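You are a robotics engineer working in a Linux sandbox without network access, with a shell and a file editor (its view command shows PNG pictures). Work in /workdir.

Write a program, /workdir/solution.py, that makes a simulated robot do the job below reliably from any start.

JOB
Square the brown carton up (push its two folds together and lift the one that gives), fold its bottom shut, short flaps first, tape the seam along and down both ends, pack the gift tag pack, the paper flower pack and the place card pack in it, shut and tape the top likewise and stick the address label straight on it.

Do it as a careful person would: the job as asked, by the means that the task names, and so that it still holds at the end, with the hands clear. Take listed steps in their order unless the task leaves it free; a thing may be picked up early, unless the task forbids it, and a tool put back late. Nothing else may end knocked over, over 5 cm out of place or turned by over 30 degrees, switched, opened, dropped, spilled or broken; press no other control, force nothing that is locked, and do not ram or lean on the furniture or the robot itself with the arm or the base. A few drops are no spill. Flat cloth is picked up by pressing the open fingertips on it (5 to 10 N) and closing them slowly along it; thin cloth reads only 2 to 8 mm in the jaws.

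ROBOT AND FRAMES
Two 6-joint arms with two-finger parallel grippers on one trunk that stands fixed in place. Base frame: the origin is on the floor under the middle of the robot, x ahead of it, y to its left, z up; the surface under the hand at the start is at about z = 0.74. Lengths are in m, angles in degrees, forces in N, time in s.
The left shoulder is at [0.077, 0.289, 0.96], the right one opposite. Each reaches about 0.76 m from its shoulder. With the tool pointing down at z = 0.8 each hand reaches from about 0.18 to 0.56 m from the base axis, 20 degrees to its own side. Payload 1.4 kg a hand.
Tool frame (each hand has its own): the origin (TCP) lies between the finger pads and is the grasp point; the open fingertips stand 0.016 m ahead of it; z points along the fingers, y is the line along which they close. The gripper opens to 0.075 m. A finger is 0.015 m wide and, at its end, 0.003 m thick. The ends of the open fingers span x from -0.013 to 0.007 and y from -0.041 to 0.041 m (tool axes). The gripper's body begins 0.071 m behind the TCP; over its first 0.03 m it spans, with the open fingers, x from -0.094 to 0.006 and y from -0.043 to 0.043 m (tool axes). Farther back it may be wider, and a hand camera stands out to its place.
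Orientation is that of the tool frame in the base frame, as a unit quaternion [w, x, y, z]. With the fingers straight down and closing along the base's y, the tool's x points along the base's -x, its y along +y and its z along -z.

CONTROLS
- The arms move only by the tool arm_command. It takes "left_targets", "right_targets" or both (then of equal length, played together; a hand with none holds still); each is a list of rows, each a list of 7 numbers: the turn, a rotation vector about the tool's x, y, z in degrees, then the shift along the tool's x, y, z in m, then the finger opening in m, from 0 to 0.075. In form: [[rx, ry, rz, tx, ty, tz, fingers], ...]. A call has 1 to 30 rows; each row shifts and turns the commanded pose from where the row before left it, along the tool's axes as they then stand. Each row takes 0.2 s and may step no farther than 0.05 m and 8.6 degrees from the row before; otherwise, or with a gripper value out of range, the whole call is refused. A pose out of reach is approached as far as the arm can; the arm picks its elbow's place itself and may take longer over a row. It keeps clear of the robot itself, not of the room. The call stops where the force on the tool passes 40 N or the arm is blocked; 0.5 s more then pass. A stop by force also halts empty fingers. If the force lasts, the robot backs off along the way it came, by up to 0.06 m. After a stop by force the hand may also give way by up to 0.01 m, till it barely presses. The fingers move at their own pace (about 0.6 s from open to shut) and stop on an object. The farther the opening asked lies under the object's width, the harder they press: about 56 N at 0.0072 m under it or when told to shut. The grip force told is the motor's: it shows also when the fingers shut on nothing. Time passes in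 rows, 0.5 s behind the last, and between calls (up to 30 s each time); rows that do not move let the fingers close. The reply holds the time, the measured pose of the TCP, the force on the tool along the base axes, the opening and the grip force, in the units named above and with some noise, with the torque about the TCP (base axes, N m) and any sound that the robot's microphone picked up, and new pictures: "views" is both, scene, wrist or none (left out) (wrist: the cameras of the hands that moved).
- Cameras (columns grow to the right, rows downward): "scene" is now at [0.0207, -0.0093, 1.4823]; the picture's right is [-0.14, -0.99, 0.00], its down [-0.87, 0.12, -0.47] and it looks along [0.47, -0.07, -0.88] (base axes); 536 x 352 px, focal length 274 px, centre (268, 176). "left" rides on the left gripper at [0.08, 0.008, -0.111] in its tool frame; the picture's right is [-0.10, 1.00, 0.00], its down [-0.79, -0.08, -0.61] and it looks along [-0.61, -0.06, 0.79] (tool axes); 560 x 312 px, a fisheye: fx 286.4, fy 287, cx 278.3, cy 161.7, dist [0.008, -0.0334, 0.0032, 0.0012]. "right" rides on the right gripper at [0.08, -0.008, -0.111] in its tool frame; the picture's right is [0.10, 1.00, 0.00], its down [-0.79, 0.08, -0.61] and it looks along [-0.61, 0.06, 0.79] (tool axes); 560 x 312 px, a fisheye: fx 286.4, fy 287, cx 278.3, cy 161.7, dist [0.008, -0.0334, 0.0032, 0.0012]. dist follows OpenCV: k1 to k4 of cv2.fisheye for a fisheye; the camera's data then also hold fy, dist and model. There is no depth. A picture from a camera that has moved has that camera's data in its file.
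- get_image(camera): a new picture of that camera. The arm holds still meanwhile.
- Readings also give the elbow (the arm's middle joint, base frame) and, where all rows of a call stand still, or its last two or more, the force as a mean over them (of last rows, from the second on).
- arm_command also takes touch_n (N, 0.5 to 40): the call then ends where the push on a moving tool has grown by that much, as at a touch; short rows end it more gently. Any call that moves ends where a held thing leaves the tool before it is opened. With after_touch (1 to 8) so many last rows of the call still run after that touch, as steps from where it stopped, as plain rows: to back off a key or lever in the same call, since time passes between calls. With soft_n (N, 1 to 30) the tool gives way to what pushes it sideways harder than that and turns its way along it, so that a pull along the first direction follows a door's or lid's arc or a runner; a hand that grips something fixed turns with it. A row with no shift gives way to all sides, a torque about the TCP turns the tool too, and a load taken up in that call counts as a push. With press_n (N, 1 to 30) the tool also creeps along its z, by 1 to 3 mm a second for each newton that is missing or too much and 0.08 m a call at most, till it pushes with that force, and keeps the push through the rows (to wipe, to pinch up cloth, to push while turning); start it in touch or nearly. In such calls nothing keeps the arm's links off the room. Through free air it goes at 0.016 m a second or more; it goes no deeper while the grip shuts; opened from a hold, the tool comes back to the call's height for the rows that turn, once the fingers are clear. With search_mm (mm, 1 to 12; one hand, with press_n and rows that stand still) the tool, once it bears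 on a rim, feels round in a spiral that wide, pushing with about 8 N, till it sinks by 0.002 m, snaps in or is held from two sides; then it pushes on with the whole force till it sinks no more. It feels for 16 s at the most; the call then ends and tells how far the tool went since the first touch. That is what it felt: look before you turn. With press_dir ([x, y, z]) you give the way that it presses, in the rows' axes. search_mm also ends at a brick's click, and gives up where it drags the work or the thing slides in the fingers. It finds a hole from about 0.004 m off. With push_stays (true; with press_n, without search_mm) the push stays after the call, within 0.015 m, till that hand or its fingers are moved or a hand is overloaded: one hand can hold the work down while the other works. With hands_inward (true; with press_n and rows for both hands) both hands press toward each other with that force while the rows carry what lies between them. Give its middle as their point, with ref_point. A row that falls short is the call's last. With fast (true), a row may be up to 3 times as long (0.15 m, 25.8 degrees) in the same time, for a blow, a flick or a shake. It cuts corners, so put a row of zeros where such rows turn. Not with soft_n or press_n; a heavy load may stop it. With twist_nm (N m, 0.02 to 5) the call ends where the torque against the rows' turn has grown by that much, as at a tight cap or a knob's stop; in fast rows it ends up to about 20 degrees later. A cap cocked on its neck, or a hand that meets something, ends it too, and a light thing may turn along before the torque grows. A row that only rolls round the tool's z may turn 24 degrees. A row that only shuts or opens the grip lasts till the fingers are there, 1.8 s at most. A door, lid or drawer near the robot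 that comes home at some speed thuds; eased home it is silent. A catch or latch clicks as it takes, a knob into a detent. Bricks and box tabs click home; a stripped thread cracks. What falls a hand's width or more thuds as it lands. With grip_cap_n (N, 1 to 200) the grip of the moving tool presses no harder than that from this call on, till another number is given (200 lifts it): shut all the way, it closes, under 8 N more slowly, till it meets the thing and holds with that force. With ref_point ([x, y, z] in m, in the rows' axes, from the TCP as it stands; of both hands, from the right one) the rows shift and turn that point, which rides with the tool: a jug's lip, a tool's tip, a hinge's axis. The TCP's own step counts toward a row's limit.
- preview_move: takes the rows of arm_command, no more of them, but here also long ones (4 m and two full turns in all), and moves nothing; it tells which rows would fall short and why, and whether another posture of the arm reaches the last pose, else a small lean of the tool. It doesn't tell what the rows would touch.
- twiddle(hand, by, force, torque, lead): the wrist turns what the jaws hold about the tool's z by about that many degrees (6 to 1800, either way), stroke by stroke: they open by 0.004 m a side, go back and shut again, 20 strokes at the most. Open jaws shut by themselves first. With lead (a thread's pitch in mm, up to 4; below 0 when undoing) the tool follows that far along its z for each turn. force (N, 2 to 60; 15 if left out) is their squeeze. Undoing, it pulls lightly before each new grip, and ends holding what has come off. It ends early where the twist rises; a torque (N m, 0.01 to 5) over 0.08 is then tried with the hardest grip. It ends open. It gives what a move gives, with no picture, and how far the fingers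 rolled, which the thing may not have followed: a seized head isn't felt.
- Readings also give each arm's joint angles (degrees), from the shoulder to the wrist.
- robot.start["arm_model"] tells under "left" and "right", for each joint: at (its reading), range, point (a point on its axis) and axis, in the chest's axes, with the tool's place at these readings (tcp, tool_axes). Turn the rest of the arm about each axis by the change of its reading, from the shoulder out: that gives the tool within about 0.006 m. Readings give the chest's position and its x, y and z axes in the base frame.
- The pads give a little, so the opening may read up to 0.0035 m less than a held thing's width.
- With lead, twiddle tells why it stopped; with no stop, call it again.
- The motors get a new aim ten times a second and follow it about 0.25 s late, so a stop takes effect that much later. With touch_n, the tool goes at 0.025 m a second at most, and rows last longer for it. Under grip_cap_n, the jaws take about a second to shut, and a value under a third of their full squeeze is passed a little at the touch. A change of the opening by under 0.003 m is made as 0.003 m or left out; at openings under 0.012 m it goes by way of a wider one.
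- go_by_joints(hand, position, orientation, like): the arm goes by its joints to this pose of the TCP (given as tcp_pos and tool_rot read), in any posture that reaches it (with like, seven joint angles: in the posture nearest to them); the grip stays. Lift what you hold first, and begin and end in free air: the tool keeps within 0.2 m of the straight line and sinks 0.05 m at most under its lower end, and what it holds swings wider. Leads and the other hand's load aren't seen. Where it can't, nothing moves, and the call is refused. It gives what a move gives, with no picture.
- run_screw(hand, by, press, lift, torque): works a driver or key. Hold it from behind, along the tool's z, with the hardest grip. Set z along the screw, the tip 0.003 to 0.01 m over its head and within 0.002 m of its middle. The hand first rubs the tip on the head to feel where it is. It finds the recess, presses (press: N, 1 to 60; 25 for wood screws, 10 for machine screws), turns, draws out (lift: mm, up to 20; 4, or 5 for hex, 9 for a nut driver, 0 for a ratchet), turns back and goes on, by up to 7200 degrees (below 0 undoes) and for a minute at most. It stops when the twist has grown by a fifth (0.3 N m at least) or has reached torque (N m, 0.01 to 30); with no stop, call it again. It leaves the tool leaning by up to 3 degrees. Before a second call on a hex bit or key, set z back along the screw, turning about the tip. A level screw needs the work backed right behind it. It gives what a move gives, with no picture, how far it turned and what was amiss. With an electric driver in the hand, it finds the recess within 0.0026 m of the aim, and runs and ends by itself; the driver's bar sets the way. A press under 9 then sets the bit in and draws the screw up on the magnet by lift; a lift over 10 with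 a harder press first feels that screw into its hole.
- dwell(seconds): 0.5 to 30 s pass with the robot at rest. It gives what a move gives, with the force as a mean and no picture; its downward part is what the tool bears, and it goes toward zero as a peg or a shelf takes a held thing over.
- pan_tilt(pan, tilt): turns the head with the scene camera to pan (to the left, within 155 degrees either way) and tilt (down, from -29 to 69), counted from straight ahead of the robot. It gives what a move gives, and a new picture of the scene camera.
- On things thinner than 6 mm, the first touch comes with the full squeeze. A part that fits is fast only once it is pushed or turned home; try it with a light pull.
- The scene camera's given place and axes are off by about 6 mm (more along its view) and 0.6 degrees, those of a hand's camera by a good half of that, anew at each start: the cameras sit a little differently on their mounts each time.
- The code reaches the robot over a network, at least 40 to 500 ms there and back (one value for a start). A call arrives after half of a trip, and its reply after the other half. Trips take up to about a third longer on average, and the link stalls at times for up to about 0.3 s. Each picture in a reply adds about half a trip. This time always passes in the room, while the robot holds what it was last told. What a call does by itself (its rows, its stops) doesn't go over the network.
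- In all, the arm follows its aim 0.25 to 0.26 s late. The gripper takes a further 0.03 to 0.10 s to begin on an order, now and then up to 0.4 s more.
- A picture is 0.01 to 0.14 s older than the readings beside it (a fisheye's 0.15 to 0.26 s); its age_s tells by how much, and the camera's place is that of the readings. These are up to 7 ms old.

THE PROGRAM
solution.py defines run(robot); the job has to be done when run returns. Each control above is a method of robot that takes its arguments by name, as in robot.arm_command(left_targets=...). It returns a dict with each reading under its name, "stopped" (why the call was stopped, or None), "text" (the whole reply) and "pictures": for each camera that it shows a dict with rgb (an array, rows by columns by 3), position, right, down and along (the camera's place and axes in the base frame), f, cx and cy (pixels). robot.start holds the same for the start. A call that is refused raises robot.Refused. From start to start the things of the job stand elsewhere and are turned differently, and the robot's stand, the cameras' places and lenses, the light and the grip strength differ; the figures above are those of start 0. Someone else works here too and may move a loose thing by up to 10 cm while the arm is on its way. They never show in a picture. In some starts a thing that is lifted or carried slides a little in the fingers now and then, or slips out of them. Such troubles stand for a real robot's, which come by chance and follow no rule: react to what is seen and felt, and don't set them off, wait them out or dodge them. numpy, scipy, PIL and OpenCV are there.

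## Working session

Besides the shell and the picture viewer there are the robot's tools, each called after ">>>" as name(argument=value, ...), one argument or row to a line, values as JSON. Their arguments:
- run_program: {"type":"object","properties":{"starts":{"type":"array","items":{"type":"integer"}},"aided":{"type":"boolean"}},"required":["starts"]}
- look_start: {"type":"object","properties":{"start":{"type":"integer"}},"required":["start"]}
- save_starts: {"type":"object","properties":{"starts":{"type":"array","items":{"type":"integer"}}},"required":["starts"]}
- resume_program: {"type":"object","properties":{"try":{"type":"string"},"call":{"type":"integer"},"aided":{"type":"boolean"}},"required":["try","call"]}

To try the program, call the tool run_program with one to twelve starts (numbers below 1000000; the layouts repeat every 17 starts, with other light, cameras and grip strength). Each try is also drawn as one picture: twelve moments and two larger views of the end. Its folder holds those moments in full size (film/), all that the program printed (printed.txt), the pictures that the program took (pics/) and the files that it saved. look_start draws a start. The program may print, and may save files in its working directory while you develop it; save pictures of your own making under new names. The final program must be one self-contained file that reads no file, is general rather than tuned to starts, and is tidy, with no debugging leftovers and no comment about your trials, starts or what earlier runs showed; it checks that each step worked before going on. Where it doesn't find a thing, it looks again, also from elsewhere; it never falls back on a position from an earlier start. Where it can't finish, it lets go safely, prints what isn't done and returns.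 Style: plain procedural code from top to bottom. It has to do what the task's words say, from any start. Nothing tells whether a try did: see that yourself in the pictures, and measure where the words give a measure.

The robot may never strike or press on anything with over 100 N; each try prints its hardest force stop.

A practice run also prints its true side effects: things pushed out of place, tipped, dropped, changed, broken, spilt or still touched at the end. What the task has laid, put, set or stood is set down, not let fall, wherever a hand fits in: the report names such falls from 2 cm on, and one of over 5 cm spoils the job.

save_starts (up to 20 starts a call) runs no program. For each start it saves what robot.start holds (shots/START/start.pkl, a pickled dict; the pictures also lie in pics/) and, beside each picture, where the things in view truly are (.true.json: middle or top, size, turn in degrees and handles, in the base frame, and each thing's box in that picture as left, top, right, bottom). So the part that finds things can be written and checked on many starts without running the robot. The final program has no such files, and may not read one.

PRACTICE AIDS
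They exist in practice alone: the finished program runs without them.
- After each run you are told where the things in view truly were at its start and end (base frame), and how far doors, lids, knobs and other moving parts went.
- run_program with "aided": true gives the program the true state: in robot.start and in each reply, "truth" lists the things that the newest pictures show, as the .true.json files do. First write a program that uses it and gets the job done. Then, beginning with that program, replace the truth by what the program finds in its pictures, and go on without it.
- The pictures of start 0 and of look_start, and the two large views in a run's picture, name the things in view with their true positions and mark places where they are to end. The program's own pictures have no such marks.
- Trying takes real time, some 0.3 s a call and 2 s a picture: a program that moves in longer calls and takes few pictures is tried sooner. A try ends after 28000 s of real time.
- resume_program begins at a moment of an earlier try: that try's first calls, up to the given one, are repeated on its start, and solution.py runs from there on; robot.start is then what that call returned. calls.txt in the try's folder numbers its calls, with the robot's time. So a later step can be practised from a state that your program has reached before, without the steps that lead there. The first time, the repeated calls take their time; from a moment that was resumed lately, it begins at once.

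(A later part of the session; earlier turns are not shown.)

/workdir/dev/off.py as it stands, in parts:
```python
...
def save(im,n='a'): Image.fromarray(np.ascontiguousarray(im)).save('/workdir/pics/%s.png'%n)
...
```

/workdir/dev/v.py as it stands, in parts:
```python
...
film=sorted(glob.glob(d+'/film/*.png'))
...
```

>>> run_program(
  starts=[224,225,226,227,228,229,230,231,232,233,234,235],
)

```text
start 224: the program ran to its end; ended at 927 s after 480 calls; force stops 0; side effects: none; picture: runs/107_start224/film.png
truly, at the start (base frame, m): brown carton middle [0.323, -0.203, 0.742], turned -59.0 degrees; gift tag pack middle [0.259, 0.058, 0.752], turned -83.0 degrees; brown carton inside top [0.289, -0.223, 0.818], turned -59.0 degrees; paper flower pack middle [0.283, 0.206, 0.757], turned 104.0 degrees; place card pack middle [0.387, 0.127, 0.755], turned -81.0 degrees; address label middle [0.498, 0.131, 0.815], turned -94.0 degrees; brown carton left wall middle [0.305, -0.173, 0.748], turned to 2.0 degrees (shut 90.0, open 0.0); brown carton left bottom flap middle [0.236, -0.213, 0.748], turned to 0.0 degrees (shut 90.0, open 0.0); brown carton front bottom flap middle [0.251, -0.246, 0.742], turned to 0.0 degrees (shut 90.0, open 0.0); brown carton left top flap middle [0.374, -0.132, 0.748], turned to 0.0 degrees (shut 90.0, open 0.0); label feeder middle [0.531, 0.129, 0.777], turned -94.0 degrees; brown carton front top flap middle [0.395, -0.16, 0.742], turned to 0.0 degrees (shut 90.0, open 0.0); brown carton back wall middle [0.399, -0.332, 0.751], turned to 178.0 degrees (shut 90.0, open 0.0); brown carton back bottom flap middle [0.327, -0.375, 0.751], turned to 0.0 degrees (shut 90.0, open 0.0); brown carton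 back top flap middle [0.471, -0.289, 0.751], turned to 0.0 degrees (shut 90.0, open 0.0)
truly, at the end (base frame, m): brown carton middle [0.511, -0.165, 0.787], turned -87.0 degrees; brown carton inside top [0.434, -0.169, 0.748], turned -87.0 degrees; address label middle [0.404, -0.171, 0.835], turned -176.0 degrees; blue tape gun middle [0.485, -0.541, 0.769], turned 10.0 degrees; brown carton right wall middle [0.441, -0.284, 0.787], turned to 87.4 degrees (shut 90.0, open 0.0); brown carton right top flap middle [0.437, -0.246, 0.829], turned to 90.2 degrees (shut 90.0, open 0.0)
truly, parts that move: brown carton left wall turns from 90 (shut) to 0 (open) degrees: 2 at the start, 2 to 135 on the way, 87.4 at the end; brown carton left bottom flap turns from 90 (shut) to 0 (open) degrees: 0 at the start, 0 to 152.5 on the way, 89.8 at the end; brown carton front bottom flap turns from 90 (shut) to 0 (open) degrees: 0 at the start, -23.4 to 90.3 on the way, 90.2 at the end; brown carton left top flap turns from 90 (shut) to 0 (open) degrees: 0 at the start, -48 to 153.3 on the way, 91.4 at the end; brown carton front top flap turns from 90 (shut) to 0 (open) degrees: 0 at the start, -20.9 to 90.4 on the way, 90.3 at the end; brown carton back wall turns from 90 (shut) to 0 (open) degrees: 178 at the start, 45 to 178 on the way, 92.6 at the end; brown carton back bottom flap turns from 90 (shut) to 0 (open) degrees: 0 at the start, -30.6 to 90.3 on the way, 90 at the end; brown carton back top flap turns from 90 (shut) to 0 (open) degrees: 0 at the start, -29.9 to 90.4 on the way, 90.3 at the end
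The job is done.

start 225: the program ran to its end; ended at 1141 s after 548 calls; force stops 0; side effects: none; picture: runs/107_start225/film.png
truly, at the start (base frame, m): brown carton middle [0.441, -0.18, 0.742], turned -88.0 degrees; gift tag pack middle [0.337, 0.038, 0.752], turned -52.0 degrees; brown carton inside top [0.401, -0.181, 0.818], turned -88.0 degrees; paper flower pack middle [0.337, 0.193, 0.757], turned 14.0 degrees; place card pack middle [0.457, 0.089, 0.755], turned -79.0 degrees; address label middle [0.563, 0.113, 0.815], turned -97.0 degrees; brown carton left bottom flap middle [0.36, -0.148, 0.748], turned to 0.0 degrees (shut 90.0, open 0.0); brown carton front bottom flap middle [0.357, -0.183, 0.742], turned to 0.0 degrees (shut 90.0, open 0.0); brown carton left wall middle [0.44, -0.145, 0.748], turned to 2.0 degrees (shut 90.0, open 0.0); brown carton back bottom flap middle [0.362, -0.333, 0.751], turned to 0.0 degrees (shut 90.0, open 0.0); brown carton back wall middle [0.446, -0.33, 0.751], turned to 178.0 degrees (shut 90.0, open 0.0); brown carton left top flap middle [0.52, -0.142, 0.748], turned to 0.0 degrees (shut 90.0, open 0.0); brown carton front top flap middle [0.525, -0.177, 0.742], turned to 0.0 degrees (shut 90.0, open 0.0); brown carton back top flap middle [0.53, -0.327, 0.751], turned to 0.0 degrees (shut 90.0, open 0.0); blue tape gun middle [0.491, -0.518, 0.769], turned -2.0 degrees
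truly, at the end (base frame, m): brown carton middle [0.509, -0.164, 0.787], turned -87.0 degrees; brown carton inside top [0.433, -0.167, 0.748], turned -87.0 degrees; address label middle [0.404, -0.167, 0.835], turned -179.0 degrees; blue tape gun middle [0.488, -0.519, 0.769], turned -2.0 degrees; brown carton right wall middle [0.438, -0.282, 0.787], turned to 87.6 degrees (shut 90.0, open 0.0); brown carton right top flap middle [0.435, -0.244, 0.829], turned to 90.4 degrees (shut 90.0, open 0.0)
truly, parts that move: brown carton left bottom flap turns from 90 (shut) to 0 (open) degrees: 0 at the start, 0 to 153.2 on the way, 89.8 at the end; brown carton front bottom flap turns from 90 (shut) to 0 (open) degrees: 0 at the start, -24.7 to 90.4 on the way, 90.2 at the end; brown carton left wall turns from 90 (shut) to 0 (open) degrees: 2 at the start, 2 to 135 on the way, 87.6 at the end; brown carton back bottom flap turns from 90 (shut) to 0 (open) degrees: 0 at the start, -30.6 to 90.4 on the way, 90 at the end; brown carton back wall turns from 90 (shut) to 0 (open) degrees: 178 at the start, 45 to 178 on the way, 92.4 at the end; brown carton left top flap turns from 90 (shut) to 0 (open) degrees: 0 at the start, -49.5 to 153.6 on the way, 91.5 at the end; brown carton front top flap turns from 90 (shut) to 0 (open) degrees: 0 at the start, -25 to 90.4 on the way, 90.3 at the end; brown carton back top flap turns from 90 (shut) to 0 (open) degrees: 0 at the start, -32.1 to 90.4 on the way, 90.3 at the end
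Trouble in taping one half of the bottom: stopped in row 17 (right hand): the held thing left the tool; the commanded pose is now the measured one
The job is done.

start 226: the program ran to its end; ended at 1028 s after 466 calls; force stops 0; side effects: none; picture: runs/107_start226/film.png
truly, at the start (base frame, m): brown carton middle [0.456, -0.123, 0.742], turned -90.0 degrees; gift tag pack middle [0.342, 0.095, 0.752], turned 160.0 degrees; brown carton inside top [0.417, -0.123, 0.818], turned -90.0 degrees; paper flower pack middle [0.344, 0.216, 0.757], turned -131.0 degrees; place card pack middle [0.457, 0.116, 0.755], turned 68.0 degrees; address label middle [0.575, 0.132, 0.815], turned -57.0 degrees; brown carton front bottom flap middle [0.373, -0.123, 0.742], turned to 0.0 degrees (shut 90.0, open 0.0); brown carton left bottom flap middle [0.376, -0.088, 0.748], turned to 0.0 degrees (shut 90.0, open 0.0); brown carton back bottom flap middle [0.373, -0.273, 0.751], turned to 0.0 degrees (shut 90.0, open 0.0); brown carton left wall middle [0.456, -0.088, 0.748], turned to 2.0 degrees (shut 90.0, open 0.0); brown carton back wall middle [0.457, -0.273, 0.751], turned to 178.0 degrees (shut 90.0, open 0.0); brown carton left top flap middle [0.536, -0.088, 0.748], turned to 0.0 degrees (shut 90.0, open 0.0); brown carton front top flap middle [0.54, -0.123, 0.742], turned to 0.0 degrees (shut 90.0, open 0.0); brown carton back top flap middle [0.541, -0.273, 0.751], turned to 0.0 degrees (shut 90.0, open 0.0)
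truly, at the end (base frame, m): brown carton middle [0.511, -0.164, 0.787], turned -85.0 degrees; brown carton inside top [0.435, -0.171, 0.748], turned -85.0 degrees; address label middle [0.405, -0.178, 0.835], turned -175.0 degrees; blue tape gun middle [0.442, -0.543, 0.769], turned 0.0 degrees; brown carton right wall middle [0.444, -0.282, 0.787], turned to 90.1 degrees (shut 90.0, open 0.0); brown carton right top flap middle [0.441, -0.244, 0.829], turned to 90.8 degrees (shut 90.0, open 0.0)
truly, parts that move: brown carton front bottom flap turns from 90 (shut) to 0 (open) degrees: 0 at the start, -27.2 to 90.4 on the way, 90.3 at the end; brown carton left bottom flap turns from 90 (shut) to 0 (open) degrees: 0 at the start, 0 to 151.7 on the way, 89.8 at the end; brown carton back bottom flap turns from 90 (shut) to 0 (open) degrees: 0 at the start, -29.3 to 90.4 on the way, 90 at the end; brown carton left wall turns from 90 (shut) to 0 (open) degrees: 2 at the start, 2 to 135 on the way, 90.1 at the end; brown carton back wall turns from 90 (shut) to 0 (open) degrees: 178 at the start, 45 to 178 on the way, 89.9 at the end; brown carton left top flap turns from 90 (shut) to 0 (open) degrees: 0 at the start, -47.3 to 152.3 on the way, 91 at the end; brown carton front top flap turns from 90 (shut) to 0 (open) degrees: 0 at the start, -23.8 to 90.4 on the way, 90.3 at the end; brown carton back top flap turns from 90 (shut) to 0 (open) degrees: 0 at the start, -30.6 to 90.4 on the way, 90.3 at the end
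The job is done.

start 227: the program ran to its end; ended at 999 s after 504 calls; force stops 0; side effects: none; picture: runs/107_start227/film.png
truly, at the start (base frame, m): brown carton middle [0.433, -0.206, 0.742], turned -85.0 degrees; gift tag pack middle [0.306, -0.029, 0.752], turned -80.0 degrees; brown carton inside top [0.394, -0.209, 0.818], turned -85.0 degrees; paper flower pack middle [0.355, 0.135, 0.757], turned 76.0 degrees; place card pack middle [0.464, 0.098, 0.755], turned 61.0 degrees; address label middle [0.577, 0.051, 0.815], turned -83.0 degrees; brown carton left bottom flap middle [0.35, -0.178, 0.748], turned to 0.0 degrees (shut 90.0, open 0.0); brown carton front bottom flap middle [0.35, -0.214, 0.742], turned to 0.0 degrees (shut 90.0, open 0.0); brown carton left wall middle [0.43, -0.171, 0.748], turned to 2.0 degrees (shut 90.0, open 0.0); brown carton back bottom flap middle [0.364, -0.363, 0.751], turned to 0.0 degrees (shut 90.0, open 0.0); brown carton left top flap middle [0.51, -0.163, 0.748], turned to 0.0 degrees (shut 90.0, open 0.0); brown carton front top flap middle [0.517, -0.198, 0.742], turned to 0.0 degrees (shut 90.0, open 0.0); brown carton back wall middle [0.447, -0.355, 0.751], turned to 178.0 degrees (shut 90.0, open 0.0); brown carton back top flap middle [0.531, -0.347, 0.751], turned to 0.0 degrees (shut 90.0, open 0.0); label feeder middle [0.61, 0.054, 0.777], turned -83.0 degrees
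truly, at the end (base frame, m): brown carton middle [0.521, -0.167, 0.787], turned -87.0 degrees; brown carton inside top [0.445, -0.171, 0.748], turned -87.0 degrees; address label middle [0.411, -0.181, 0.835], turned -178.0 degrees; blue tape gun middle [0.503, -0.567, 0.769], turned 6.0 degrees; brown carton right wall middle [0.45, -0.285, 0.787], turned to 88.6 degrees (shut 90.0, open 0.0); brown carton right top flap middle [0.448, -0.247, 0.829], turned to 90.8 degrees (shut 90.0, open 0.0)
truly, parts that move: brown carton left bottom flap turns from 90 (shut) to 0 (open) degrees: 0 at the start, 0 to 152.3 on the way, 89.7 at the end; brown carton front bottom flap turns from 90 (shut) to 0 (open) degrees: 0 at the start, -25.8 to 90.4 on the way, 90.2 at the end; brown carton left wall turns from 90 (shut) to 0 (open) degrees: 2 at the start, 2 to 135 on the way, 88.6 at the end; brown carton back bottom flap turns from 90 (shut) to 0 (open) degrees: 0 at the start, -28.8 to 90.4 on the way, 90 at the end; brown carton left top flap turns from 90 (shut) to 0 (open) degrees: 0 at the start, -43.9 to 151.2 on the way, 90.3 at the end; brown carton front top flap turns from 90 (shut) to 0 (open) degrees: 0 at the start, -21.2 to 90.4 on the way, 90.3 at the end; brown carton back wall turns from 90 (shut) to 0 (open) degrees: 178 at the start, 45 to 178 on the way, 91.4 at the end; brown carton back top flap turns from 90 (shut) to 0 (open) degrees: 0 at the start, -28 to 90.4 on the way, 90.2 at the end
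Trouble in taping the other half of the bottom: stopped in row 20 (right hand): the held thing left the tool; the commanded pose is now the measured one
The job is done.

start 228: the program ran to its end; ended at 1084 s after 458 calls; force stops 0; side effects: none; picture: runs/107_start228/film.png
truly, at the start (base frame, m): brown carton middle [0.471, -0.185, 0.742], turned -90.0 degrees; gift tag pack middle [0.335, -0.015, 0.752], turned 26.0 degrees; brown carton inside top [0.432, -0.185, 0.818], turned -90.0 degrees; paper flower pack middle [0.336, 0.154, 0.757], turned -107.0 degrees; place card pack middle [0.436, 0.04, 0.755], turned 97.0 degrees; address label middle [0.563, 0.067, 0.815], turned -79.0 degrees; brown carton front bottom flap middle [0.388, -0.186, 0.742], turned to 0.0 degrees (shut 90.0, open 0.0); brown carton left bottom flap middle [0.391, -0.15, 0.748], turned to 0.0 degrees (shut 90.0, open 0.0); brown carton back bottom flap middle [0.389, -0.335, 0.751], turned to 0.0 degrees (shut 90.0, open 0.0); brown carton left wall middle [0.471, -0.15, 0.748], turned to 2.0 degrees (shut 90.0, open 0.0); brown carton back wall middle [0.473, -0.335, 0.751], turned to 178.0 degrees (shut 90.0, open 0.0); brown carton left top flap middle [0.551, -0.149, 0.748], turned to 0.0 degrees (shut 90.0, open 0.0); brown carton front top flap middle [0.555, -0.184, 0.742], turned to 0.0 degrees (shut 90.0, open 0.0); brown carton back top flap middle [0.557, -0.334, 0.751], turned to 0.0 degrees (shut 90.0, open 0.0); label feeder middle [0.595, 0.073, 0.777], turned -79.0 degrees; blue tape gun middle [0.498, -0.571, 0.769], turned 3.0 degrees
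truly, at the end (base frame, m): brown carton middle [0.505, -0.169, 0.787], turned -87.0 degrees; address label middle [0.402, -0.181, 0.835], turned -178.0 degrees; brown carton right wall middle [0.433, -0.287, 0.787], turned to 88.2 degrees (shut 90.0, open 0.0); brown carton right top flap middle [0.431, -0.248, 0.829], turned to 90.6 degrees (shut 90.0, open 0.0); blue tape gun middle [0.502, -0.572, 0.769], turned 5.0 degrees
truly, parts that move: brown carton front bottom flap turns from 90 (shut) to 0 (open) degrees: 0 at the start, -23.2 to 90.4 on the way, 90.2 at the end; brown carton left bottom flap turns from 90 (shut) to 0 (open) degrees: 0 at the start, 0 to 151.4 on the way, 89.7 at the end; brown carton back bottom flap turns from 90 (shut) to 0 (open) degrees: 0 at the start, -29.9 to 90.4 on the way, 90 at the end; brown carton left wall turns from 90 (shut) to 0 (open) degrees: 2 at the start, 2 to 135 on the way, 88.2 at the end; brown carton back wall turns from 90 (shut) to 0 (open) degrees: 178 at the start, 45 to 178 on the way, 91.8 at the end; brown carton left top flap turns from 90 (shut) to 0 (open) degrees: 0 at the start, -48.9 to 151 on the way, 90.3 at the end; brown carton front top flap turns from 90 (shut) to 0 (open) degrees: 0 at the start, -21.5 to 90.3 on the way, 90.3 at the end; brown carton back top flap turns from 90 (shut) to 0 (open) degrees: 0 at the start, -31.5 to 90.4 on the way, 90.3 at the end
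The job is done.

start 229: the program ran to its end; ended at 944 s after 489 calls; force stops 0; side effects: none; picture: runs/107_start229/film.png
truly, at the start (base frame, m): brown carton middle [0.303, -0.14, 0.742], turned -86.0 degrees; gift tag pack middle [0.221, 0.04, 0.752], turned -95.0 degrees; brown carton inside top [0.263, -0.142, 0.818], turned -86.0 degrees; paper flower pack middle [0.212, 0.163, 0.757], turned -102.0 degrees; place card pack middle [0.328, 0.085, 0.755], turned 113.0 degrees; address label middle [0.483, 0.095, 0.815], turned -79.0 degrees; label feeder middle [0.516, 0.102, 0.777], turned -79.0 degrees; brown carton left wall middle [0.3, -0.104, 0.748], turned to 2.0 degrees (shut 90.0, open 0.0); brown carton front bottom flap middle [0.219, -0.145, 0.742], turned to 0.0 degrees (shut 90.0, open 0.0); brown carton left bottom flap middle [0.221, -0.11, 0.748], turned to 0.0 degrees (shut 90.0, open 0.0); brown carton back wall middle [0.312, -0.289, 0.751], turned to 178.0 degrees (shut 90.0, open 0.0); brown carton back bottom flap middle [0.228, -0.294, 0.751], turned to 0.0 degrees (shut 90.0, open 0.0); brown carton left top flap middle [0.38, -0.099, 0.748], turned to 0.0 degrees (shut 90.0, open 0.0); brown carton front top flap middle [0.386, -0.134, 0.742], turned to 0.0 degrees (shut 90.0, open 0.0); brown carton back top flap middle [0.396, -0.284, 0.751], turned to 0.0 degrees (shut 90.0, open 0.0); blue tape gun middle [0.364, -0.493, 0.769], turned -4.0 degrees
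truly, at the end (base frame, m): brown carton middle [0.5, -0.164, 0.787], turned -88.0 degrees; brown carton inside top [0.423, -0.167, 0.748], turned -88.0 degrees; address label middle [0.395, -0.173, 0.835], turned -177.0 degrees; blue tape gun middle [0.36, -0.492, 0.769], turned -5.0 degrees; brown carton right wall middle [0.428, -0.281, 0.787], turned to 87.9 degrees (shut 90.0, open 0.0); brown carton right top flap middle [0.425, -0.243, 0.829], turned to 90.0 degrees (shut 90.0, open 0.0)
truly, parts that move: brown carton left wall turns from 90 (shut) to 0 (open) degrees: 2 at the start, 2 to 135 on the way, 87.9 at the end; brown carton front bottom flap turns from 90 (shut) to 0 (open) degrees: 0 at the start, -24.3 to 90.4 on the way, 90.2 at the end; brown carton left bottom flap turns from 90 (shut) to 0 (open) degrees: 0 at the start, 0 to 151.8 on the way, 89.8 at the end; brown carton back wall turns from 90 (shut) to 0 (open) degrees: 178 at the start, 45 to 178 on the way, 92.1 at the end; brown carton back bottom flap turns from 90 (shut) to 0 (open) degrees: 0 at the start, -30.7 to 90.4 on the way, 90.1 at the end; brown carton left top flap turns from 90 (shut) to 0 (open) degrees: 0 at the start, -47.2 to 150.2 on the way, 90 at the end; brown carton front top flap turns from 90 (shut) to 0 (open) degrees: 0 at the start, -22.3 to 90.3 on the way, 90.3 at the end; brown carton back top flap turns from 90 (shut) to 0 (open) degrees: 0 at the start, -31.7 to 90.3 on the way, 90.2 at the end
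Trouble in packing the paper flower pack: stopped in row 1 (right hand): the held thing left the tool; the commanded pose is now the measured one
The job is done.

start 230: the program ran to its end; ended at 930 s after 468 calls; force stops 0; side effects: none; picture: runs/107_start230/film.png
truly, at the start (base frame, m): brown carton middle [0.499, -0.193, 0.742], turned -118.0 degrees; gift tag pack middle [0.366, -0.004, 0.752], turned -171.0 degrees; brown carton inside top [0.464, -0.175, 0.818], turned -118.0 degrees; paper flower pack middle [0.404, 0.136, 0.757], turned -117.0 degrees; place card pack middle [0.512, 0.03, 0.755], turned -94.0 degrees; address label middle [0.621, 0.046, 0.815], turned -59.0 degrees; brown carton back bottom flap middle [0.355, -0.287, 0.751], turned to 0.0 degrees (shut 90.0, open 0.0); brown carton front bottom flap middle [0.425, -0.154, 0.742], turned to 0.0 degrees (shut 90.0, open 0.0); brown carton left bottom flap middle [0.445, -0.125, 0.748], turned to 0.0 degrees (shut 90.0, open 0.0); brown carton right bottom flap middle [0.342, -0.32, 0.744], turned to -0.0 degrees (shut 90.0, open 0.0); brown carton back wall middle [0.429, -0.326, 0.751], turned to 178.0 degrees (shut 90.0, open 0.0); brown carton left wall middle [0.515, -0.162, 0.748], turned to 2.0 degrees (shut 90.0, open 0.0); brown carton back top flap middle [0.503, -0.365, 0.751], turned to 0.0 degrees (shut 90.0, open 0.0); brown carton front top flap middle [0.573, -0.232, 0.742], turned to 0.0 degrees (shut 90.0, open 0.0); brown carton left top flap middle [0.586, -0.199, 0.748], turned to 0.0 degrees (shut 90.0, open 0.0)
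truly, at the end (base frame, m): brown carton middle [0.501, -0.159, 0.787], turned -84.0 degrees; brown carton inside top [0.424, -0.167, 0.748], turned -84.0 degrees; address label middle [0.394, -0.169, 0.835], turned -174.0 degrees; brown carton right wall middle [0.435, -0.28, 0.787], turned to 88.7 degrees (shut 90.0, open 0.0); brown carton right top flap middle [0.431, -0.242, 0.829], turned to 90.5 degrees (shut 90.0, open 0.0)
truly, parts that move: brown carton back bottom flap turns from 90 (shut) to 0 (open) degrees: 0 at the start, -31.6 to 90.4 on the way, 90 at the end; brown carton front bottom flap turns from 90 (shut) to 0 (open) degrees: 0 at the start, -25.2 to 90.4 on the way, 90.2 at the end; brown carton left bottom flap turns from 90 (shut) to 0 (open) degrees: 0 at the start, -0.1 to 151.4 on the way, 89.8 at the end; brown carton right bottom flap turns from 90 (shut) to 0 (open) degrees: -0 at the start, -0 to 153.4 on the way, 89.7 at the end; brown carton back wall turns from 90 (shut) to 0 (open) degrees: 178 at the start, 45 to 178 on the way, 91.3 at the end; brown carton left wall turns from 90 (shut) to 0 (open) degrees: 2 at the start, 2 to 135 on the way, 88.7 at the end; brown carton back top flap turns from 90 (shut) to 0 (open) degrees: 0 at the start, -30.5 to 90.4 on the way, 90.3 at the end; brown carton front top flap turns from 90 (shut) to 0 (open) degrees: 0 at the start, -23.4 to 90.4 on the way, 90.3 at the end
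The job is done.

start 231: the program ran to its end; ended at 961 s after 494 calls; force stops 0; side effects: none; picture: runs/107_start231/film.png
truly, at the start (base frame, m): brown carton middle [0.458, -0.274, 0.742], turned -79.0 degrees; gift tag pack middle [0.345, -0.056, 0.752], turned -29.0 degrees; brown carton inside top [0.419, -0.282, 0.818], turned -79.0 degrees; paper flower pack middle [0.305, 0.096, 0.757], turned 27.0 degrees; place card pack middle [0.433, 0.087, 0.755], turned -105.0 degrees; address label middle [0.572, 0.095, 0.815], turned -84.0 degrees; brown carton left bottom flap middle [0.373, -0.255, 0.748], turned to 0.0 degrees (shut 90.0, open 0.0); brown carton front bottom flap middle [0.375, -0.29, 0.742], turned to 0.0 degrees (shut 90.0, open 0.0); brown carton left wall middle [0.451, -0.24, 0.748], turned to 2.0 degrees (shut 90.0, open 0.0); brown carton back bottom flap middle [0.404, -0.437, 0.751], turned to 0.0 degrees (shut 90.0, open 0.0); brown carton left top flap middle [0.529, -0.224, 0.748], turned to 0.0 degrees (shut 90.0, open 0.0); brown carton back wall middle [0.486, -0.421, 0.751], turned to 178.0 degrees (shut 90.0, open 0.0); brown carton front top flap middle [0.54, -0.258, 0.742], turned to 0.0 degrees (shut 90.0, open 0.0); brown carton back top flap middle [0.569, -0.405, 0.751], turned to 0.0 degrees (shut 90.0, open 0.0)
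truly, at the end (base frame, m): brown carton middle [0.512, -0.156, 0.787], turned -85.0 degrees; brown carton inside top [0.435, -0.163, 0.748], turned -85.0 degrees; address label middle [0.4, -0.168, 0.835], turned -174.0 degrees; brown carton right wall middle [0.445, -0.276, 0.787], turned to 88.5 degrees (shut 90.0, open 0.0); brown carton right top flap middle [0.441, -0.238, 0.829], turned to 90.0 degrees (shut 90.0, open 0.0)
truly, parts that move: brown carton left bottom flap turns from 90 (shut) to 0 (open) degrees: 0 at the start, 0 to 151.6 on the way, 89.8 at the end; brown carton front bottom flap turns from 90 (shut) to 0 (open) degrees: 0 at the start, -21.9 to 90.4 on the way, 90.2 at the end; brown carton left wall turns from 90 (shut) to 0 (open) degrees: 2 at the start, 2 to 135 on the way, 88.5 at the end; brown carton back bottom flap turns from 90 (shut) to 0 (open) degrees: 0 at the start, -30.4 to 90.4 on the way, 90 at the end; brown carton left top flap turns from 90 (shut) to 0 (open) degrees: 0 at the start, -45 to 150.2 on the way, 90 at the end; brown carton back wall turns from 90 (shut) to 0 (open) degrees: 178 at the start, 45 to 178 on the way, 91.5 at the end; brown carton front top flap turns from 90 (shut) to 0 (open) degrees: 0 at the start, -20.2 to 90.4 on the way, 90.3 at the end; brown carton back top flap turns from 90 (shut) to 0 (open) degrees: 0 at the start, -29.1 to 90.3 on the way, 90.1 at the end
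The job is done.

start 232: the program ran to its end; ended at 989 s after 489 calls; force stops 0; side effects: none; picture: runs/107_start232/film.png
truly, at the start (base frame, m): brown carton middle [0.519, -0.173, 0.742], turned -92.0 degrees; gift tag pack middle [0.36, 0.012, 0.752], turned 104.0 degrees; brown carton inside top [0.479, -0.172, 0.818], turned -92.0 degrees; paper flower pack middle [0.409, 0.168, 0.757], turned 100.0 degrees; place card pack middle [0.488, 0.033, 0.755], turned 106.0 degrees; address label middle [0.619, 0.055, 0.815], turned -93.0 degrees; brown carton front bottom flap middle [0.435, -0.171, 0.742], turned to 0.0 degrees (shut 90.0, open 0.0); brown carton left bottom flap middle [0.44, -0.136, 0.748], turned to 0.0 degrees (shut 90.0, open 0.0); brown carton back bottom flap middle [0.431, -0.321, 0.751], turned to 0.0 degrees (shut 90.0, open 0.0); brown carton left wall middle [0.52, -0.138, 0.748], turned to 2.0 degrees (shut 90.0, open 0.0); brown carton back wall middle [0.515, -0.323, 0.751], turned to 178.0 degrees (shut 90.0, open 0.0); brown carton left top flap middle [0.6, -0.141, 0.748], turned to 0.0 degrees (shut 90.0, open 0.0); brown carton front top flap middle [0.603, -0.176, 0.742], turned to 0.0 degrees (shut 90.0, open 0.0); brown carton back top flap middle [0.599, -0.326, 0.751], turned to 0.0 degrees (shut 90.0, open 0.0); label feeder middle [0.652, 0.054, 0.777], turned -93.0 degrees
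truly, at the end (base frame, m): brown carton middle [0.504, -0.166, 0.787], turned -88.0 degrees; brown carton inside top [0.428, -0.168, 0.748], turned -88.0 degrees; address label middle [0.395, -0.175, 0.835], turned -179.0 degrees; brown carton right wall middle [0.431, -0.283, 0.787], turned to 87.4 degrees (shut 90.0, open 0.0); brown carton right top flap middle [0.428, -0.245, 0.829], turned to 90.4 degrees (shut 90.0, open 0.0)
truly, parts that move: brown carton front bottom flap turns from 90 (shut) to 0 (open) degrees: 0 at the start, -23.6 to 90.3 on the way, 90.2 at the end; brown carton left bottom flap turns from 90 (shut) to 0 (open) degrees: 0 at the start, 0 to 152.7 on the way, 89.8 at the end; brown carton back bottom flap turns from 90 (shut) to 0 (open) degrees: 0 at the start, -29.7 to 90.3 on the way, 90 at the end; brown carton left wall turns from 90 (shut) to 0 (open) degrees: 2 at the start, 2 to 135 on the way, 87.4 at the end; brown carton back wall turns from 90 (shut) to 0 (open) degrees: 178 at the start, 45 to 178 on the way, 92.6 at the end; brown carton left top flap turns from 90 (shut) to 0 (open) degrees: 0 at the start, -46.7 to 153.4 on the way, 91.6 at the end; brown carton front top flap turns from 90 (shut) to 0 (open) degrees: 0 at the start, -20.8 to 90.4 on the way, 90.3 at the end; brown carton back top flap turns from 90 (shut) to 0 (open) degrees: 0 at the start, -29.1 to 90.3 on the way, 90.3 at the end
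The job is done.

start 233: the program ran to its end; ended at 1069 s after 534 calls; force stops 7, the hardest at 48 N; side effects: none; picture: runs/107_start233/film.png
truly, at the start (base frame, m): brown carton middle [0.435, -0.229, 0.742], turned -81.0 degrees; gift tag pack middle [0.375, -0.003, 0.752], turned -114.0 degrees; brown carton inside top [0.396, -0.235, 0.818], turned -81.0 degrees; paper flower pack middle [0.361, 0.122, 0.757], turned -82.0 degrees; place card pack middle [0.498, 0.031, 0.755], turned 55.0 degrees; address label middle [0.627, 0.054, 0.815], turned -67.0 degrees; brown carton left bottom flap middle [0.351, -0.207, 0.748], turned to 0.0 degrees (shut 90.0, open 0.0); brown carton front bottom flap middle [0.352, -0.242, 0.742], turned to 0.0 degrees (shut 90.0, open 0.0); brown carton left wall middle [0.43, -0.194, 0.748], turned to 2.0 degrees (shut 90.0, open 0.0); brown carton back bottom flap middle [0.376, -0.39, 0.751], turned to 0.0 degrees (shut 90.0, open 0.0); brown carton back wall middle [0.459, -0.377, 0.751], turned to 178.0 degrees (shut 90.0, open 0.0); brown carton left top flap middle [0.509, -0.182, 0.748], turned to 0.0 degrees (shut 90.0, open 0.0); brown carton front top flap middle [0.518, -0.216, 0.742], turned to 0.0 degrees (shut 90.0, open 0.0); brown carton back top flap middle [0.542, -0.364, 0.751], turned to 0.0 degrees (shut 90.0, open 0.0); blue tape gun middle [0.494, -0.563, 0.769], turned 7.0 degrees
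truly, at the end (base frame, m): brown carton middle [0.363, -0.184, 0.787], turned 85.0 degrees; gift tag pack middle [0.487, -0.129, 0.759], turned 85.0 degrees; brown carton inside top [0.44, -0.19, 0.748], turned 85.0 degrees; paper flower pack middle [0.423, -0.118, 0.764], turned 86.0 degrees; place card pack middle [0.42, -0.198, 0.762], turned -5.0 degrees; address label middle [0.627, 0.054, 0.815], turned -67.0 degrees; blue tape gun middle [0.413, -0.545, 0.769], turned 36.0 degrees; brown carton left top flap middle [0.431, -0.299, 0.867], turned to 2.9 degrees (shut 90.0, open 0.0); brown carton left wall middle [0.431, -0.301, 0.787], turned to 89.1 degrees (shut 90.0, open 0.0); brown carton front top flap middle [0.353, -0.183, 0.87], turned to -15.8 degrees (shut 90.0, open 0.0)
truly, parts that move: brown carton left bottom flap turns from 90 (shut) to 0 (open) degrees: 0 at the start, 0 to 151.3 on the way, 89.7 at the end; brown carton front bottom flap turns from 90 (shut) to 0 (open) degrees: 0 at the start, -24.5 to 90.4 on the way, 90 at the end; brown carton left wall turns from 90 (shut) to 0 (open) degrees: 2 at the start, 2 to 135 on the way, 89.1 at the end; brown carton back bottom flap turns from 90 (shut) to 0 (open) degrees: 0 at the start, -26.2 to 90.4 on the way, 89.9 at the end; brown carton back wall turns from 90 (shut) to 0 (open) degrees: 178 at the start, 45 to 178 on the way, 90.9 at the end; brown carton left top flap turns from 90 (shut) to 0 (open) degrees: 0 at the start, -45.5 to 14.3 on the way, 2.9 at the end; brown carton front top flap turns from 90 (shut) to 0 (open) degrees: 0 at the start, -34.9 to 5.3 on the way, -15.8 at the end; brown carton back top flap turns from 90 (shut) to 0 (open) degrees: 0 at the start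, -26.4 to 15.1 on the way, -9.6 at the end
Trouble in packing the place card pack: stopped in row 7 (right hand): the force on the tool passed its limit at 40 N (the readings are from after the stop); the commanded pose is now the measured one
Trouble in packing the place card pack: stopped in row 2 (right hand): the force on the tool passed its limit at 40 N (the readings are from after the stop); the commanded pose is now the measured one
Trouble in packing the place card pack: stopped in row 5 (right hand): the force on the tool passed its limit at 40 N (the readings are from after the stop); the commanded pose is now the measured one
Trouble in folding the top shut: a short flap does not fold
Trouble in folding the top shut: stopped in row 23 (right hand): the force on the tool passed its limit at 46 N (the readings are from after the stop); the commanded pose is now the measured one
Trouble in folding the top shut: stopped in row 23 (right hand): the force on the tool passed its limit at 47 N (the readings are from after the stop); the commanded pose is now the measured one
Trouble in folding the top shut: stopped in row 23 (right hand): the force on the tool passed its limit at 48 N (the readings are from after the stop); the commanded pose is now the measured one
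Not done: folding the top shut; taping one half of the top; turning the carton round for the top; taping the other half of the top; sticking the label on; putting the tape gun back.

start 234: the program ran to its end; ended at 1311 s after 663 calls; force stops 0; side effects: none; picture: runs/107_start234/film.png
truly, at the start (base frame, m): brown carton middle [0.512, -0.057, 0.742], turned -77.0 degrees; gift tag pack middle [0.389, 0.114, 0.752], turned -101.0 degrees; brown carton inside top [0.473, -0.066, 0.818], turned -77.0 degrees; paper flower pack middle [0.394, 0.259, 0.757], turned 97.0 degrees; place card pack middle [0.504, 0.214, 0.755], turned 158.0 degrees; address label middle [0.648, 0.21, 0.815], turned -107.0 degrees; brown carton left bottom flap middle [0.426, -0.041, 0.748], turned to 0.0 degrees (shut 90.0, open 0.0); brown carton front bottom flap middle [0.43, -0.076, 0.742], turned to 0.0 degrees (shut 90.0, open 0.0); brown carton left wall middle [0.504, -0.023, 0.748], turned to 2.0 degrees (shut 90.0, open 0.0); brown carton back bottom flap middle [0.464, -0.222, 0.751], turned to 0.0 degrees (shut 90.0, open 0.0); brown carton left top flap middle [0.582, -0.005, 0.748], turned to 0.0 degrees (shut 90.0, open 0.0); label feeder middle [0.679, 0.2, 0.777], turned -107.0 degrees; brown carton back wall middle [0.546, -0.203, 0.751], turned to 178.0 degrees (shut 90.0, open 0.0); brown carton front top flap middle [0.594, -0.038, 0.742], turned to 0.0 degrees (shut 90.0, open 0.0)
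truly, at the end (base frame, m): brown carton middle [0.501, -0.159, 0.787], turned -85.0 degrees; brown carton inside top [0.424, -0.166, 0.748], turned -85.0 degrees; address label middle [0.392, -0.17, 0.835], turned -176.0 degrees; brown carton right wall middle [0.434, -0.277, 0.787], turned to 89.7 degrees (shut 90.0, open 0.0); brown carton right top flap middle [0.431, -0.239, 0.829], turned to 90.5 degrees (shut 90.0, open 0.0)
truly, parts that move: brown carton left bottom flap turns from 90 (shut) to 0 (open) degrees: 0 at the start, 0 to 153.3 on the way, 89.7 at the end; brown carton front bottom flap turns from 90 (shut) to 0 (open) degrees: 0 at the start, -24.9 to 90.4 on the way, 90.3 at the end; brown carton left wall turns from 90 (shut) to 0 (open) degrees: 2 at the start, 2 to 135 on the way, 89.7 at the end; brown carton back bottom flap turns from 90 (shut) to 0 (open) degrees: 0 at the start, -28.3 to 90.4 on the way, 90.1 at the end; brown carton left top flap turns from 90 (shut) to 0 (open) degrees: 0 at the start, -44.9 to 147.7 on the way, 90 at the end; brown carton back wall turns from 90 (shut) to 0 (open) degrees: 178 at the start, 45 to 178 on the way, 90.3 at the end; brown carton front top flap turns from 90 (shut) to 0 (open) degrees: 0 at the start, -21.5 to 90.4 on the way, 90.3 at the end; brown carton back top flap turns from 90 (shut) to 0 (open) degrees: 0 at the start, -28.2 to 90.4 on the way, 90.2 at the end
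Trouble in taping one half of the bottom: stopped in row 16 (right hand): the held thing left the tool; the commanded pose is now the measured one
Trouble in taping one half of the top: stopped in row 20 (right hand): the held thing left the tool; the commanded pose is now the measured one
Trouble in taping one half of the top: stopped in row 5 (right hand): the held thing left the tool; the commanded pose is now the measured one
The job is done.

start 235: the program ran to its end; ended at 933 s after 461 calls; force stops 0; side effects: none; picture: runs/107_start235/film.png
truly, at the start (base frame, m): brown carton middle [0.453, -0.186, 0.742], turned -78.0 degrees; gift tag pack middle [0.315, -0.049, 0.752], turned -176.0 degrees; brown carton inside top [0.414, -0.195, 0.818], turned -78.0 degrees; paper flower pack middle [0.328, 0.126, 0.757], turned -53.0 degrees; place card pack middle [0.436, 0.097, 0.755], turned -104.0 degrees; address label middle [0.532, 0.058, 0.815], turned -79.0 degrees; brown carton left bottom flap middle [0.367, -0.169, 0.748], turned to 0.0 degrees (shut 90.0, open 0.0); brown carton front bottom flap middle [0.371, -0.204, 0.742], turned to 0.0 degrees (shut 90.0, open 0.0); brown carton back bottom flap middle [0.402, -0.35, 0.751], turned to 0.0 degrees (shut 90.0, open 0.0); brown carton left wall middle [0.446, -0.152, 0.748], turned to 2.0 degrees (shut 90.0, open 0.0); label feeder middle [0.564, 0.064, 0.777], turned -79.0 degrees; brown carton back wall middle [0.484, -0.333, 0.751], turned to 178.0 degrees (shut 90.0, open 0.0); brown carton left top flap middle [0.524, -0.135, 0.748], turned to 0.0 degrees (shut 90.0, open 0.0); brown carton front top flap middle [0.535, -0.169, 0.742], turned to 0.0 degrees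 (shut 90.0, open 0.0); brown carton back top flap middle [0.566, -0.316, 0.751], turned to 0.0 degrees (shut 90.0, open 0.0); blue tape gun middle [0.447, -0.57, 0.769], turned 0.0 degrees
truly, at the end (base frame, m): brown carton middle [0.522, -0.17, 0.787], turned -91.0 degrees; brown carton inside top [0.445, -0.169, 0.748], turned -91.0 degrees; address label middle [0.403, -0.177, 0.835], turned -177.0 degrees; blue tape gun middle [0.445, -0.571, 0.769], turned -1.0 degrees; brown carton right wall middle [0.444, -0.284, 0.787], turned to 87.7 degrees (shut 90.0, open 0.0)
truly, parts that move: brown carton left bottom flap turns from 90 (shut) to 0 (open) degrees: 0 at the start, 0 to 152.2 on the way, 89.7 at the end; brown carton front bottom flap turns from 90 (shut) to 0 (open) degrees: 0 at the start, -22.9 to 90.4 on the way, 90.2 at the end; brown carton back bottom flap turns from 90 (shut) to 0 (open) degrees: 0 at the start, -28.5 to 90.4 on the way, 90 at the end; brown carton left wall turns from 90 (shut) to 0 (open) degrees: 2 at the start, 2 to 135 on the way, 87.7 at the end; brown carton back wall turns from 90 (shut) to 0 (open) degrees: 178 at the start, 45 to 178 on the way, 92.3 at the end; brown carton left top flap turns from 90 (shut) to 0 (open) degrees: 0 at the start, -46 to 151 on the way, 90 at the end; brown carton front top flap turns from 90 (shut) to 0 (open) degrees: 0 at the start, -22.9 to 90.3 on the way, 90.2 at the end; brown carton back top flap turns from 90 (shut) to 0 (open) degrees: 0 at the start, -27.5 to 90.3 on the way, 90.2 at the end
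The job is done.
```

```bash
cd /workdir && ls runs/107_start224/film | tail -5 && python3 - <<'EOF'
from PIL import Image, ImageDraw
import glob
im=Image.open('runs/107_start224/film.png'); print(im.size)
for f in sorted(glob.glob('runs/107_start224/film/*'))[-3:]: print(f, Image.open(f).size)
EOF
cat dev/v.py; sed -n '385,534p' runs/107_start233/calls.txt | cut -c1-110 | grep -n -i "stop\|image\|joints" | head -80
```

```text
07_712s.png
08_774s.png
09_797s.png
10_872s.png
11_927s.png
(1280, 1000)
runs/107_start224/film/09_797s.png (640, 400)
runs/107_start224/film/10_872s.png (640, 400)
runs/107_start224/film/11_927s.png (640, 400)
#!/usr/bin/env python3
"""v.py run cols scale sel... ; run = number or 'last'; sel = index into the sorted pictures (after the start's), a:b range, f<k> film; optional @x0,y0,x1,y1"""
import sys, os, glob
from PIL import Image, ImageDraw
run, cols, sc = sys.argv[1], int(sys.argv[2]), float(sys.argv[3])
d = sorted(glob.glob('/workdir/runs/*'))[-1] if run=='last' else glob.glob("/workdir/runs/%s*"%(run if "_" in run else "%03d_"%int(run)))[0]
allp=[f for f in sorted(glob.glob(d+'/pics/*.png')) if not os.path.basename(f).startswith('000_')]
film=sorted(glob.glob(d+'/film/*.png'))
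ims=[]
if os.path.exists('/workdir/pics/a.png'): os.remove('/workdir/pics/a.png')
for s in sys.argv[4:]:
    crop=None
    if '@' in s:
        s,c=s.split('@'); crop=[int(v) for v in c.split(',')]
    src=allp
    if s[0]=='f': src=film; s=s[1:]
    elif s[0] in 'slr':
        src=[f for f in allp if {'s':'scene','l':'left','r':'right'}[s[0]] in os.path.basename(f)]; s=s[1:]
    elif s[0]=='u':
        src=sorted(f for f in glob.glob(d+'/*.png')+glob.glob(d+'/*.jpg') if not f.endswith('film.png')); s=s[1:]
    fs = src[slice(*[int(v) if v else None for v in s.split(':')])] if ':' in s else [src[int(s)]]
    for f in fs:
        im=Image.open(f).convert('RGB')
        if crop: im=im.crop(crop)
        im=im.resize((int(im.width*sc),int(im.height*sc)),Image.LANCZOS)
        n=os.path.basename(f)[:-4]
        dr=ImageDraw.Draw(im); dr.rectangle([0,0,6*len(n)+4,12],fill=(0,0,0)); dr.text((2,0),n,fill=(255,255,0))
        ims.append(im)
w=max(i.width for i in ims); h=max(i.height for i in ims)
rows=(len(ims)+cols-1)//cols
M=Image.new('RGB',(w*min(cols,len(ims)),h*rows))
for k,im in enumerate(ims): M.paste(im,((k%cols)*w,(k//cols)*h))
M.save('/workdir/pics/a.png'); print(d,len(allp),M.size)
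1:385 765.9 s get_image
2:386 766.9 s go_by_joints
4:388 772.7 s get_image
5:389 772.9 s get_image
6:390 773.0 s get_image
8:392 774.6 s get_image
9:393 774.8 s get_image
10:394 775.0 s get_image
12:396 781.0 s get_image
14:398 786.9 s get_image
15:399 787.1 s get_image
16:400 787.2 s get_image
18:402 793.1 s get_image
20:404 799.1 s get_image
21:405 799.3 s get_image
22:406 799.4 s get_image
24:408 805.8 s get_image
29:413 818.6 s get_image
30:414 818.8 s get_image
31:415 818.9 s get_image
33:417 825.1 s get_image
38:422 837.3 s get_image
39:423 837.4 s get_image
40:424 837.6 s get_image
43:427 850.2 s get_image
47:431 860.0 s get_image
48:432 860.2 s get_image
49:433 860.3 s get_image
51:435 862.3 s get_image
57:441 881.7 s get_image
58:442 881.8 s get_image
59:443 882.0 s get_image
61:445 885.4 s get_image
62:446 885.6 s get_image
63:447 885.7 s get_image
69:453 901.6 s get_image
70:454 901.7 s get_image
71:455 901.9 s get_image
73:457 908.5 s get_image
78:462 921.0 s get_image
79:463 921.1 s get_image
80:464 921.3 s get_image
82:466 925.0 s get_image
85:469 933.1 s go_by_joints
86:470 933.9 s go_by_joints
94:478 955.0 s get_image
95:479 955.2 s get_image
96:480 955.4 s get_image
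98:482 958.7 s get_image
99:483 958.9 s get_image
100:484 959.1 s get_image
102:486 968.0 s get_image
107:491 979.9 s get_image
108:492 980.1 s get_image
109:493 980.2 s get_image
111:495 984.1 s get_image
114:498 992.1 s go_by_joints
115:499 993.0 s go_by_joints
123:507 1014.4 s get_image
124:508 1014.6 s get_image
125:509 1014.7 s get_image
127:511 1018.1 s get_image
128:512 1018.3 s get_image
129:513 1018.4 s get_image
131:515 1027.3 s get_image
136:520 1039.8 s get_image
137:521 1039.9 s get_image
138:522 1040.1 s get_image
140:524 1043.5 s get_image
143:527 1051.5 s go_by_joints
144:528 1052.3 s go_by_joints
```

View /workdir/runs/107_start233/film.png

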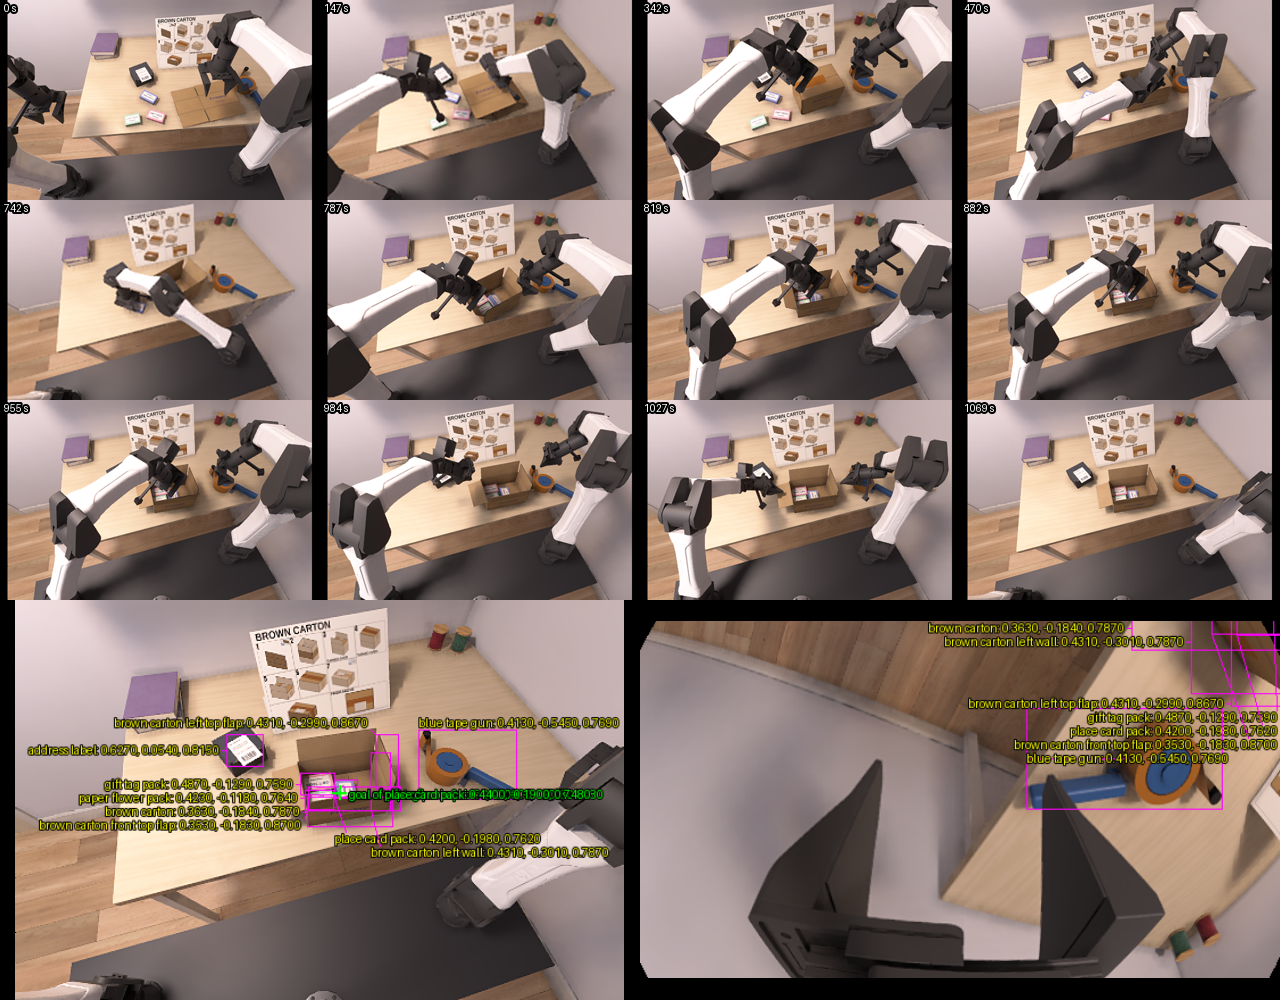

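```bash
cd /workdir && python3 - <<'EOF'
from PIL import Image, ImageDraw
import glob
ims=[]
for n in range(224,236):
    f=sorted(glob.glob('runs/107_start%d/film/*'%n))[-1]
    im=Image.open(f).convert('RGB').crop((230,90,490,270)).resize((416,288),Image.LANCZOS)
    ImageDraw.Draw(im).text((3,3),str(n),fill=(255,0,0)); ims.append(im)
M=Image.new('RGB',(416*4,288*3))
for k,im in enumerate(ims): M.paste(im,(k%4*416,k//4*288))
M.save('pics/ends107.png')
EOF
sed -n '335,392p' runs/107_start233/calls.txt | tr '\n' ';'; ls runs/107_start233/pics | tr '\n' ' ' | tail -c 1500
```

```text
335 664.8 s arm_command;336 666.2 s arm_command;337 667.6 s arm_command;338 668.6 s arm_command;339 670.0 s arm_command;340 674.0 s arm_command;341 674.8 s arm_command;342 681.9 s arm_command;343 682.7 s arm_command;344 682.8 s get_image;345 684.7 s arm_command;346 685.5 s go_by_joints;347 686.3 s go_by_joints;348 688.5 s arm_command;349 689.7 s arm_command;350 690.9 s arm_command;351 692.8 s arm_command;352 693.4 s go_by_joints;353 699.9 s arm_command;354 704.5 s arm_command;355 704.6 s get_image;356 704.8 s get_image;357 705.0 s get_image;358 710.3 s arm_command;359 715.0 s arm_command;360 715.8 s arm_command;361 715.9 s get_image;362 717.9 s arm_command;363 719.3 s arm_command;364 720.7 s arm_command;365 721.9 s arm_command;366 723.3 s arm_command;367 727.4 s arm_command;368 728.2 s arm_command;369 736.0 s arm_command;370 736.8 s arm_command;371 736.9 s get_image;372 738.9 s arm_command;373 741.9 s arm_command;374 743.1 s arm_command;375 748.5 s arm_command;376 750.3 s arm_command;377 751.3 s arm_command;378 752.7 s arm_command;379 754.9 s arm_command;380 759.4 s arm_command;381 759.5 s get_image;382 759.6 s get_image;383 759.8 s get_image;384 765.8 s arm_command;385 765.9 s get_image;386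 766.9 s go_by_joints;387 772.6 s arm_command;388 772.7 s get_image;389 772.9 s get_image;390 773.0 s get_image;391 774.5 s arm_command;392 774.6 s get_image;.json 438_scene.png 440_scene.json 440_scene.png 441_left.json 441_left.png 442_right.json 442_right.png 444_scene.json 444_scene.png 449_scene.json 449_scene.png 450_left.json 450_left.png 451_right.json 451_right.png 453_scene.json 453_scene.png 458_scene.json 458_scene.png 459_left.json 459_left.png 460_right.json 460_right.png 463_scene.json 463_scene.png 467_scene.json 467_scene.png 468_left.json 468_left.png 469_right.json 469_right.png 471_scene.json 471_scene.png 477_scene.json 477_scene.png 478_left.json 478_left.png 479_right.json 479_right.png 481_scene.json 481_scene.png 482_left.json 482_left.png 483_right.json 483_right.png 489_scene.json 489_scene.png 490_left.json 490_left.png 491_right.json 491_right.png 493_scene.json 493_scene.png 498_scene.json 498_scene.png 499_left.json 499_left.png 500_right.json 500_right.png 502_scene.json 502_scene.png 514_scene.json 514_scene.png 515_left.json 515_left.png 516_right.json 516_right.png 518_scene.json 518_scene.png 519_left.json 519_left.png 520_right.json 520_right.png 522_scene.json 522_scene.png 527_scene.json 527_scene.png 528_left.json 528_left.png 529_right.json 529_right.png 531_scene.json 531_scene.png 543_scene.json 543_scene.png 544_left.json 544_left.png 545_right.json 545_right.png 547_scene.json 547_scene.png 548_left.json 548_left.png 549_right.json 549_right.png 551_scene.json 551_scene.png 556_scene.json 556_scene.png 557_left.json 557_left.png 558_right.json 558_right.png 560_scene.json 560_scene.png 
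```

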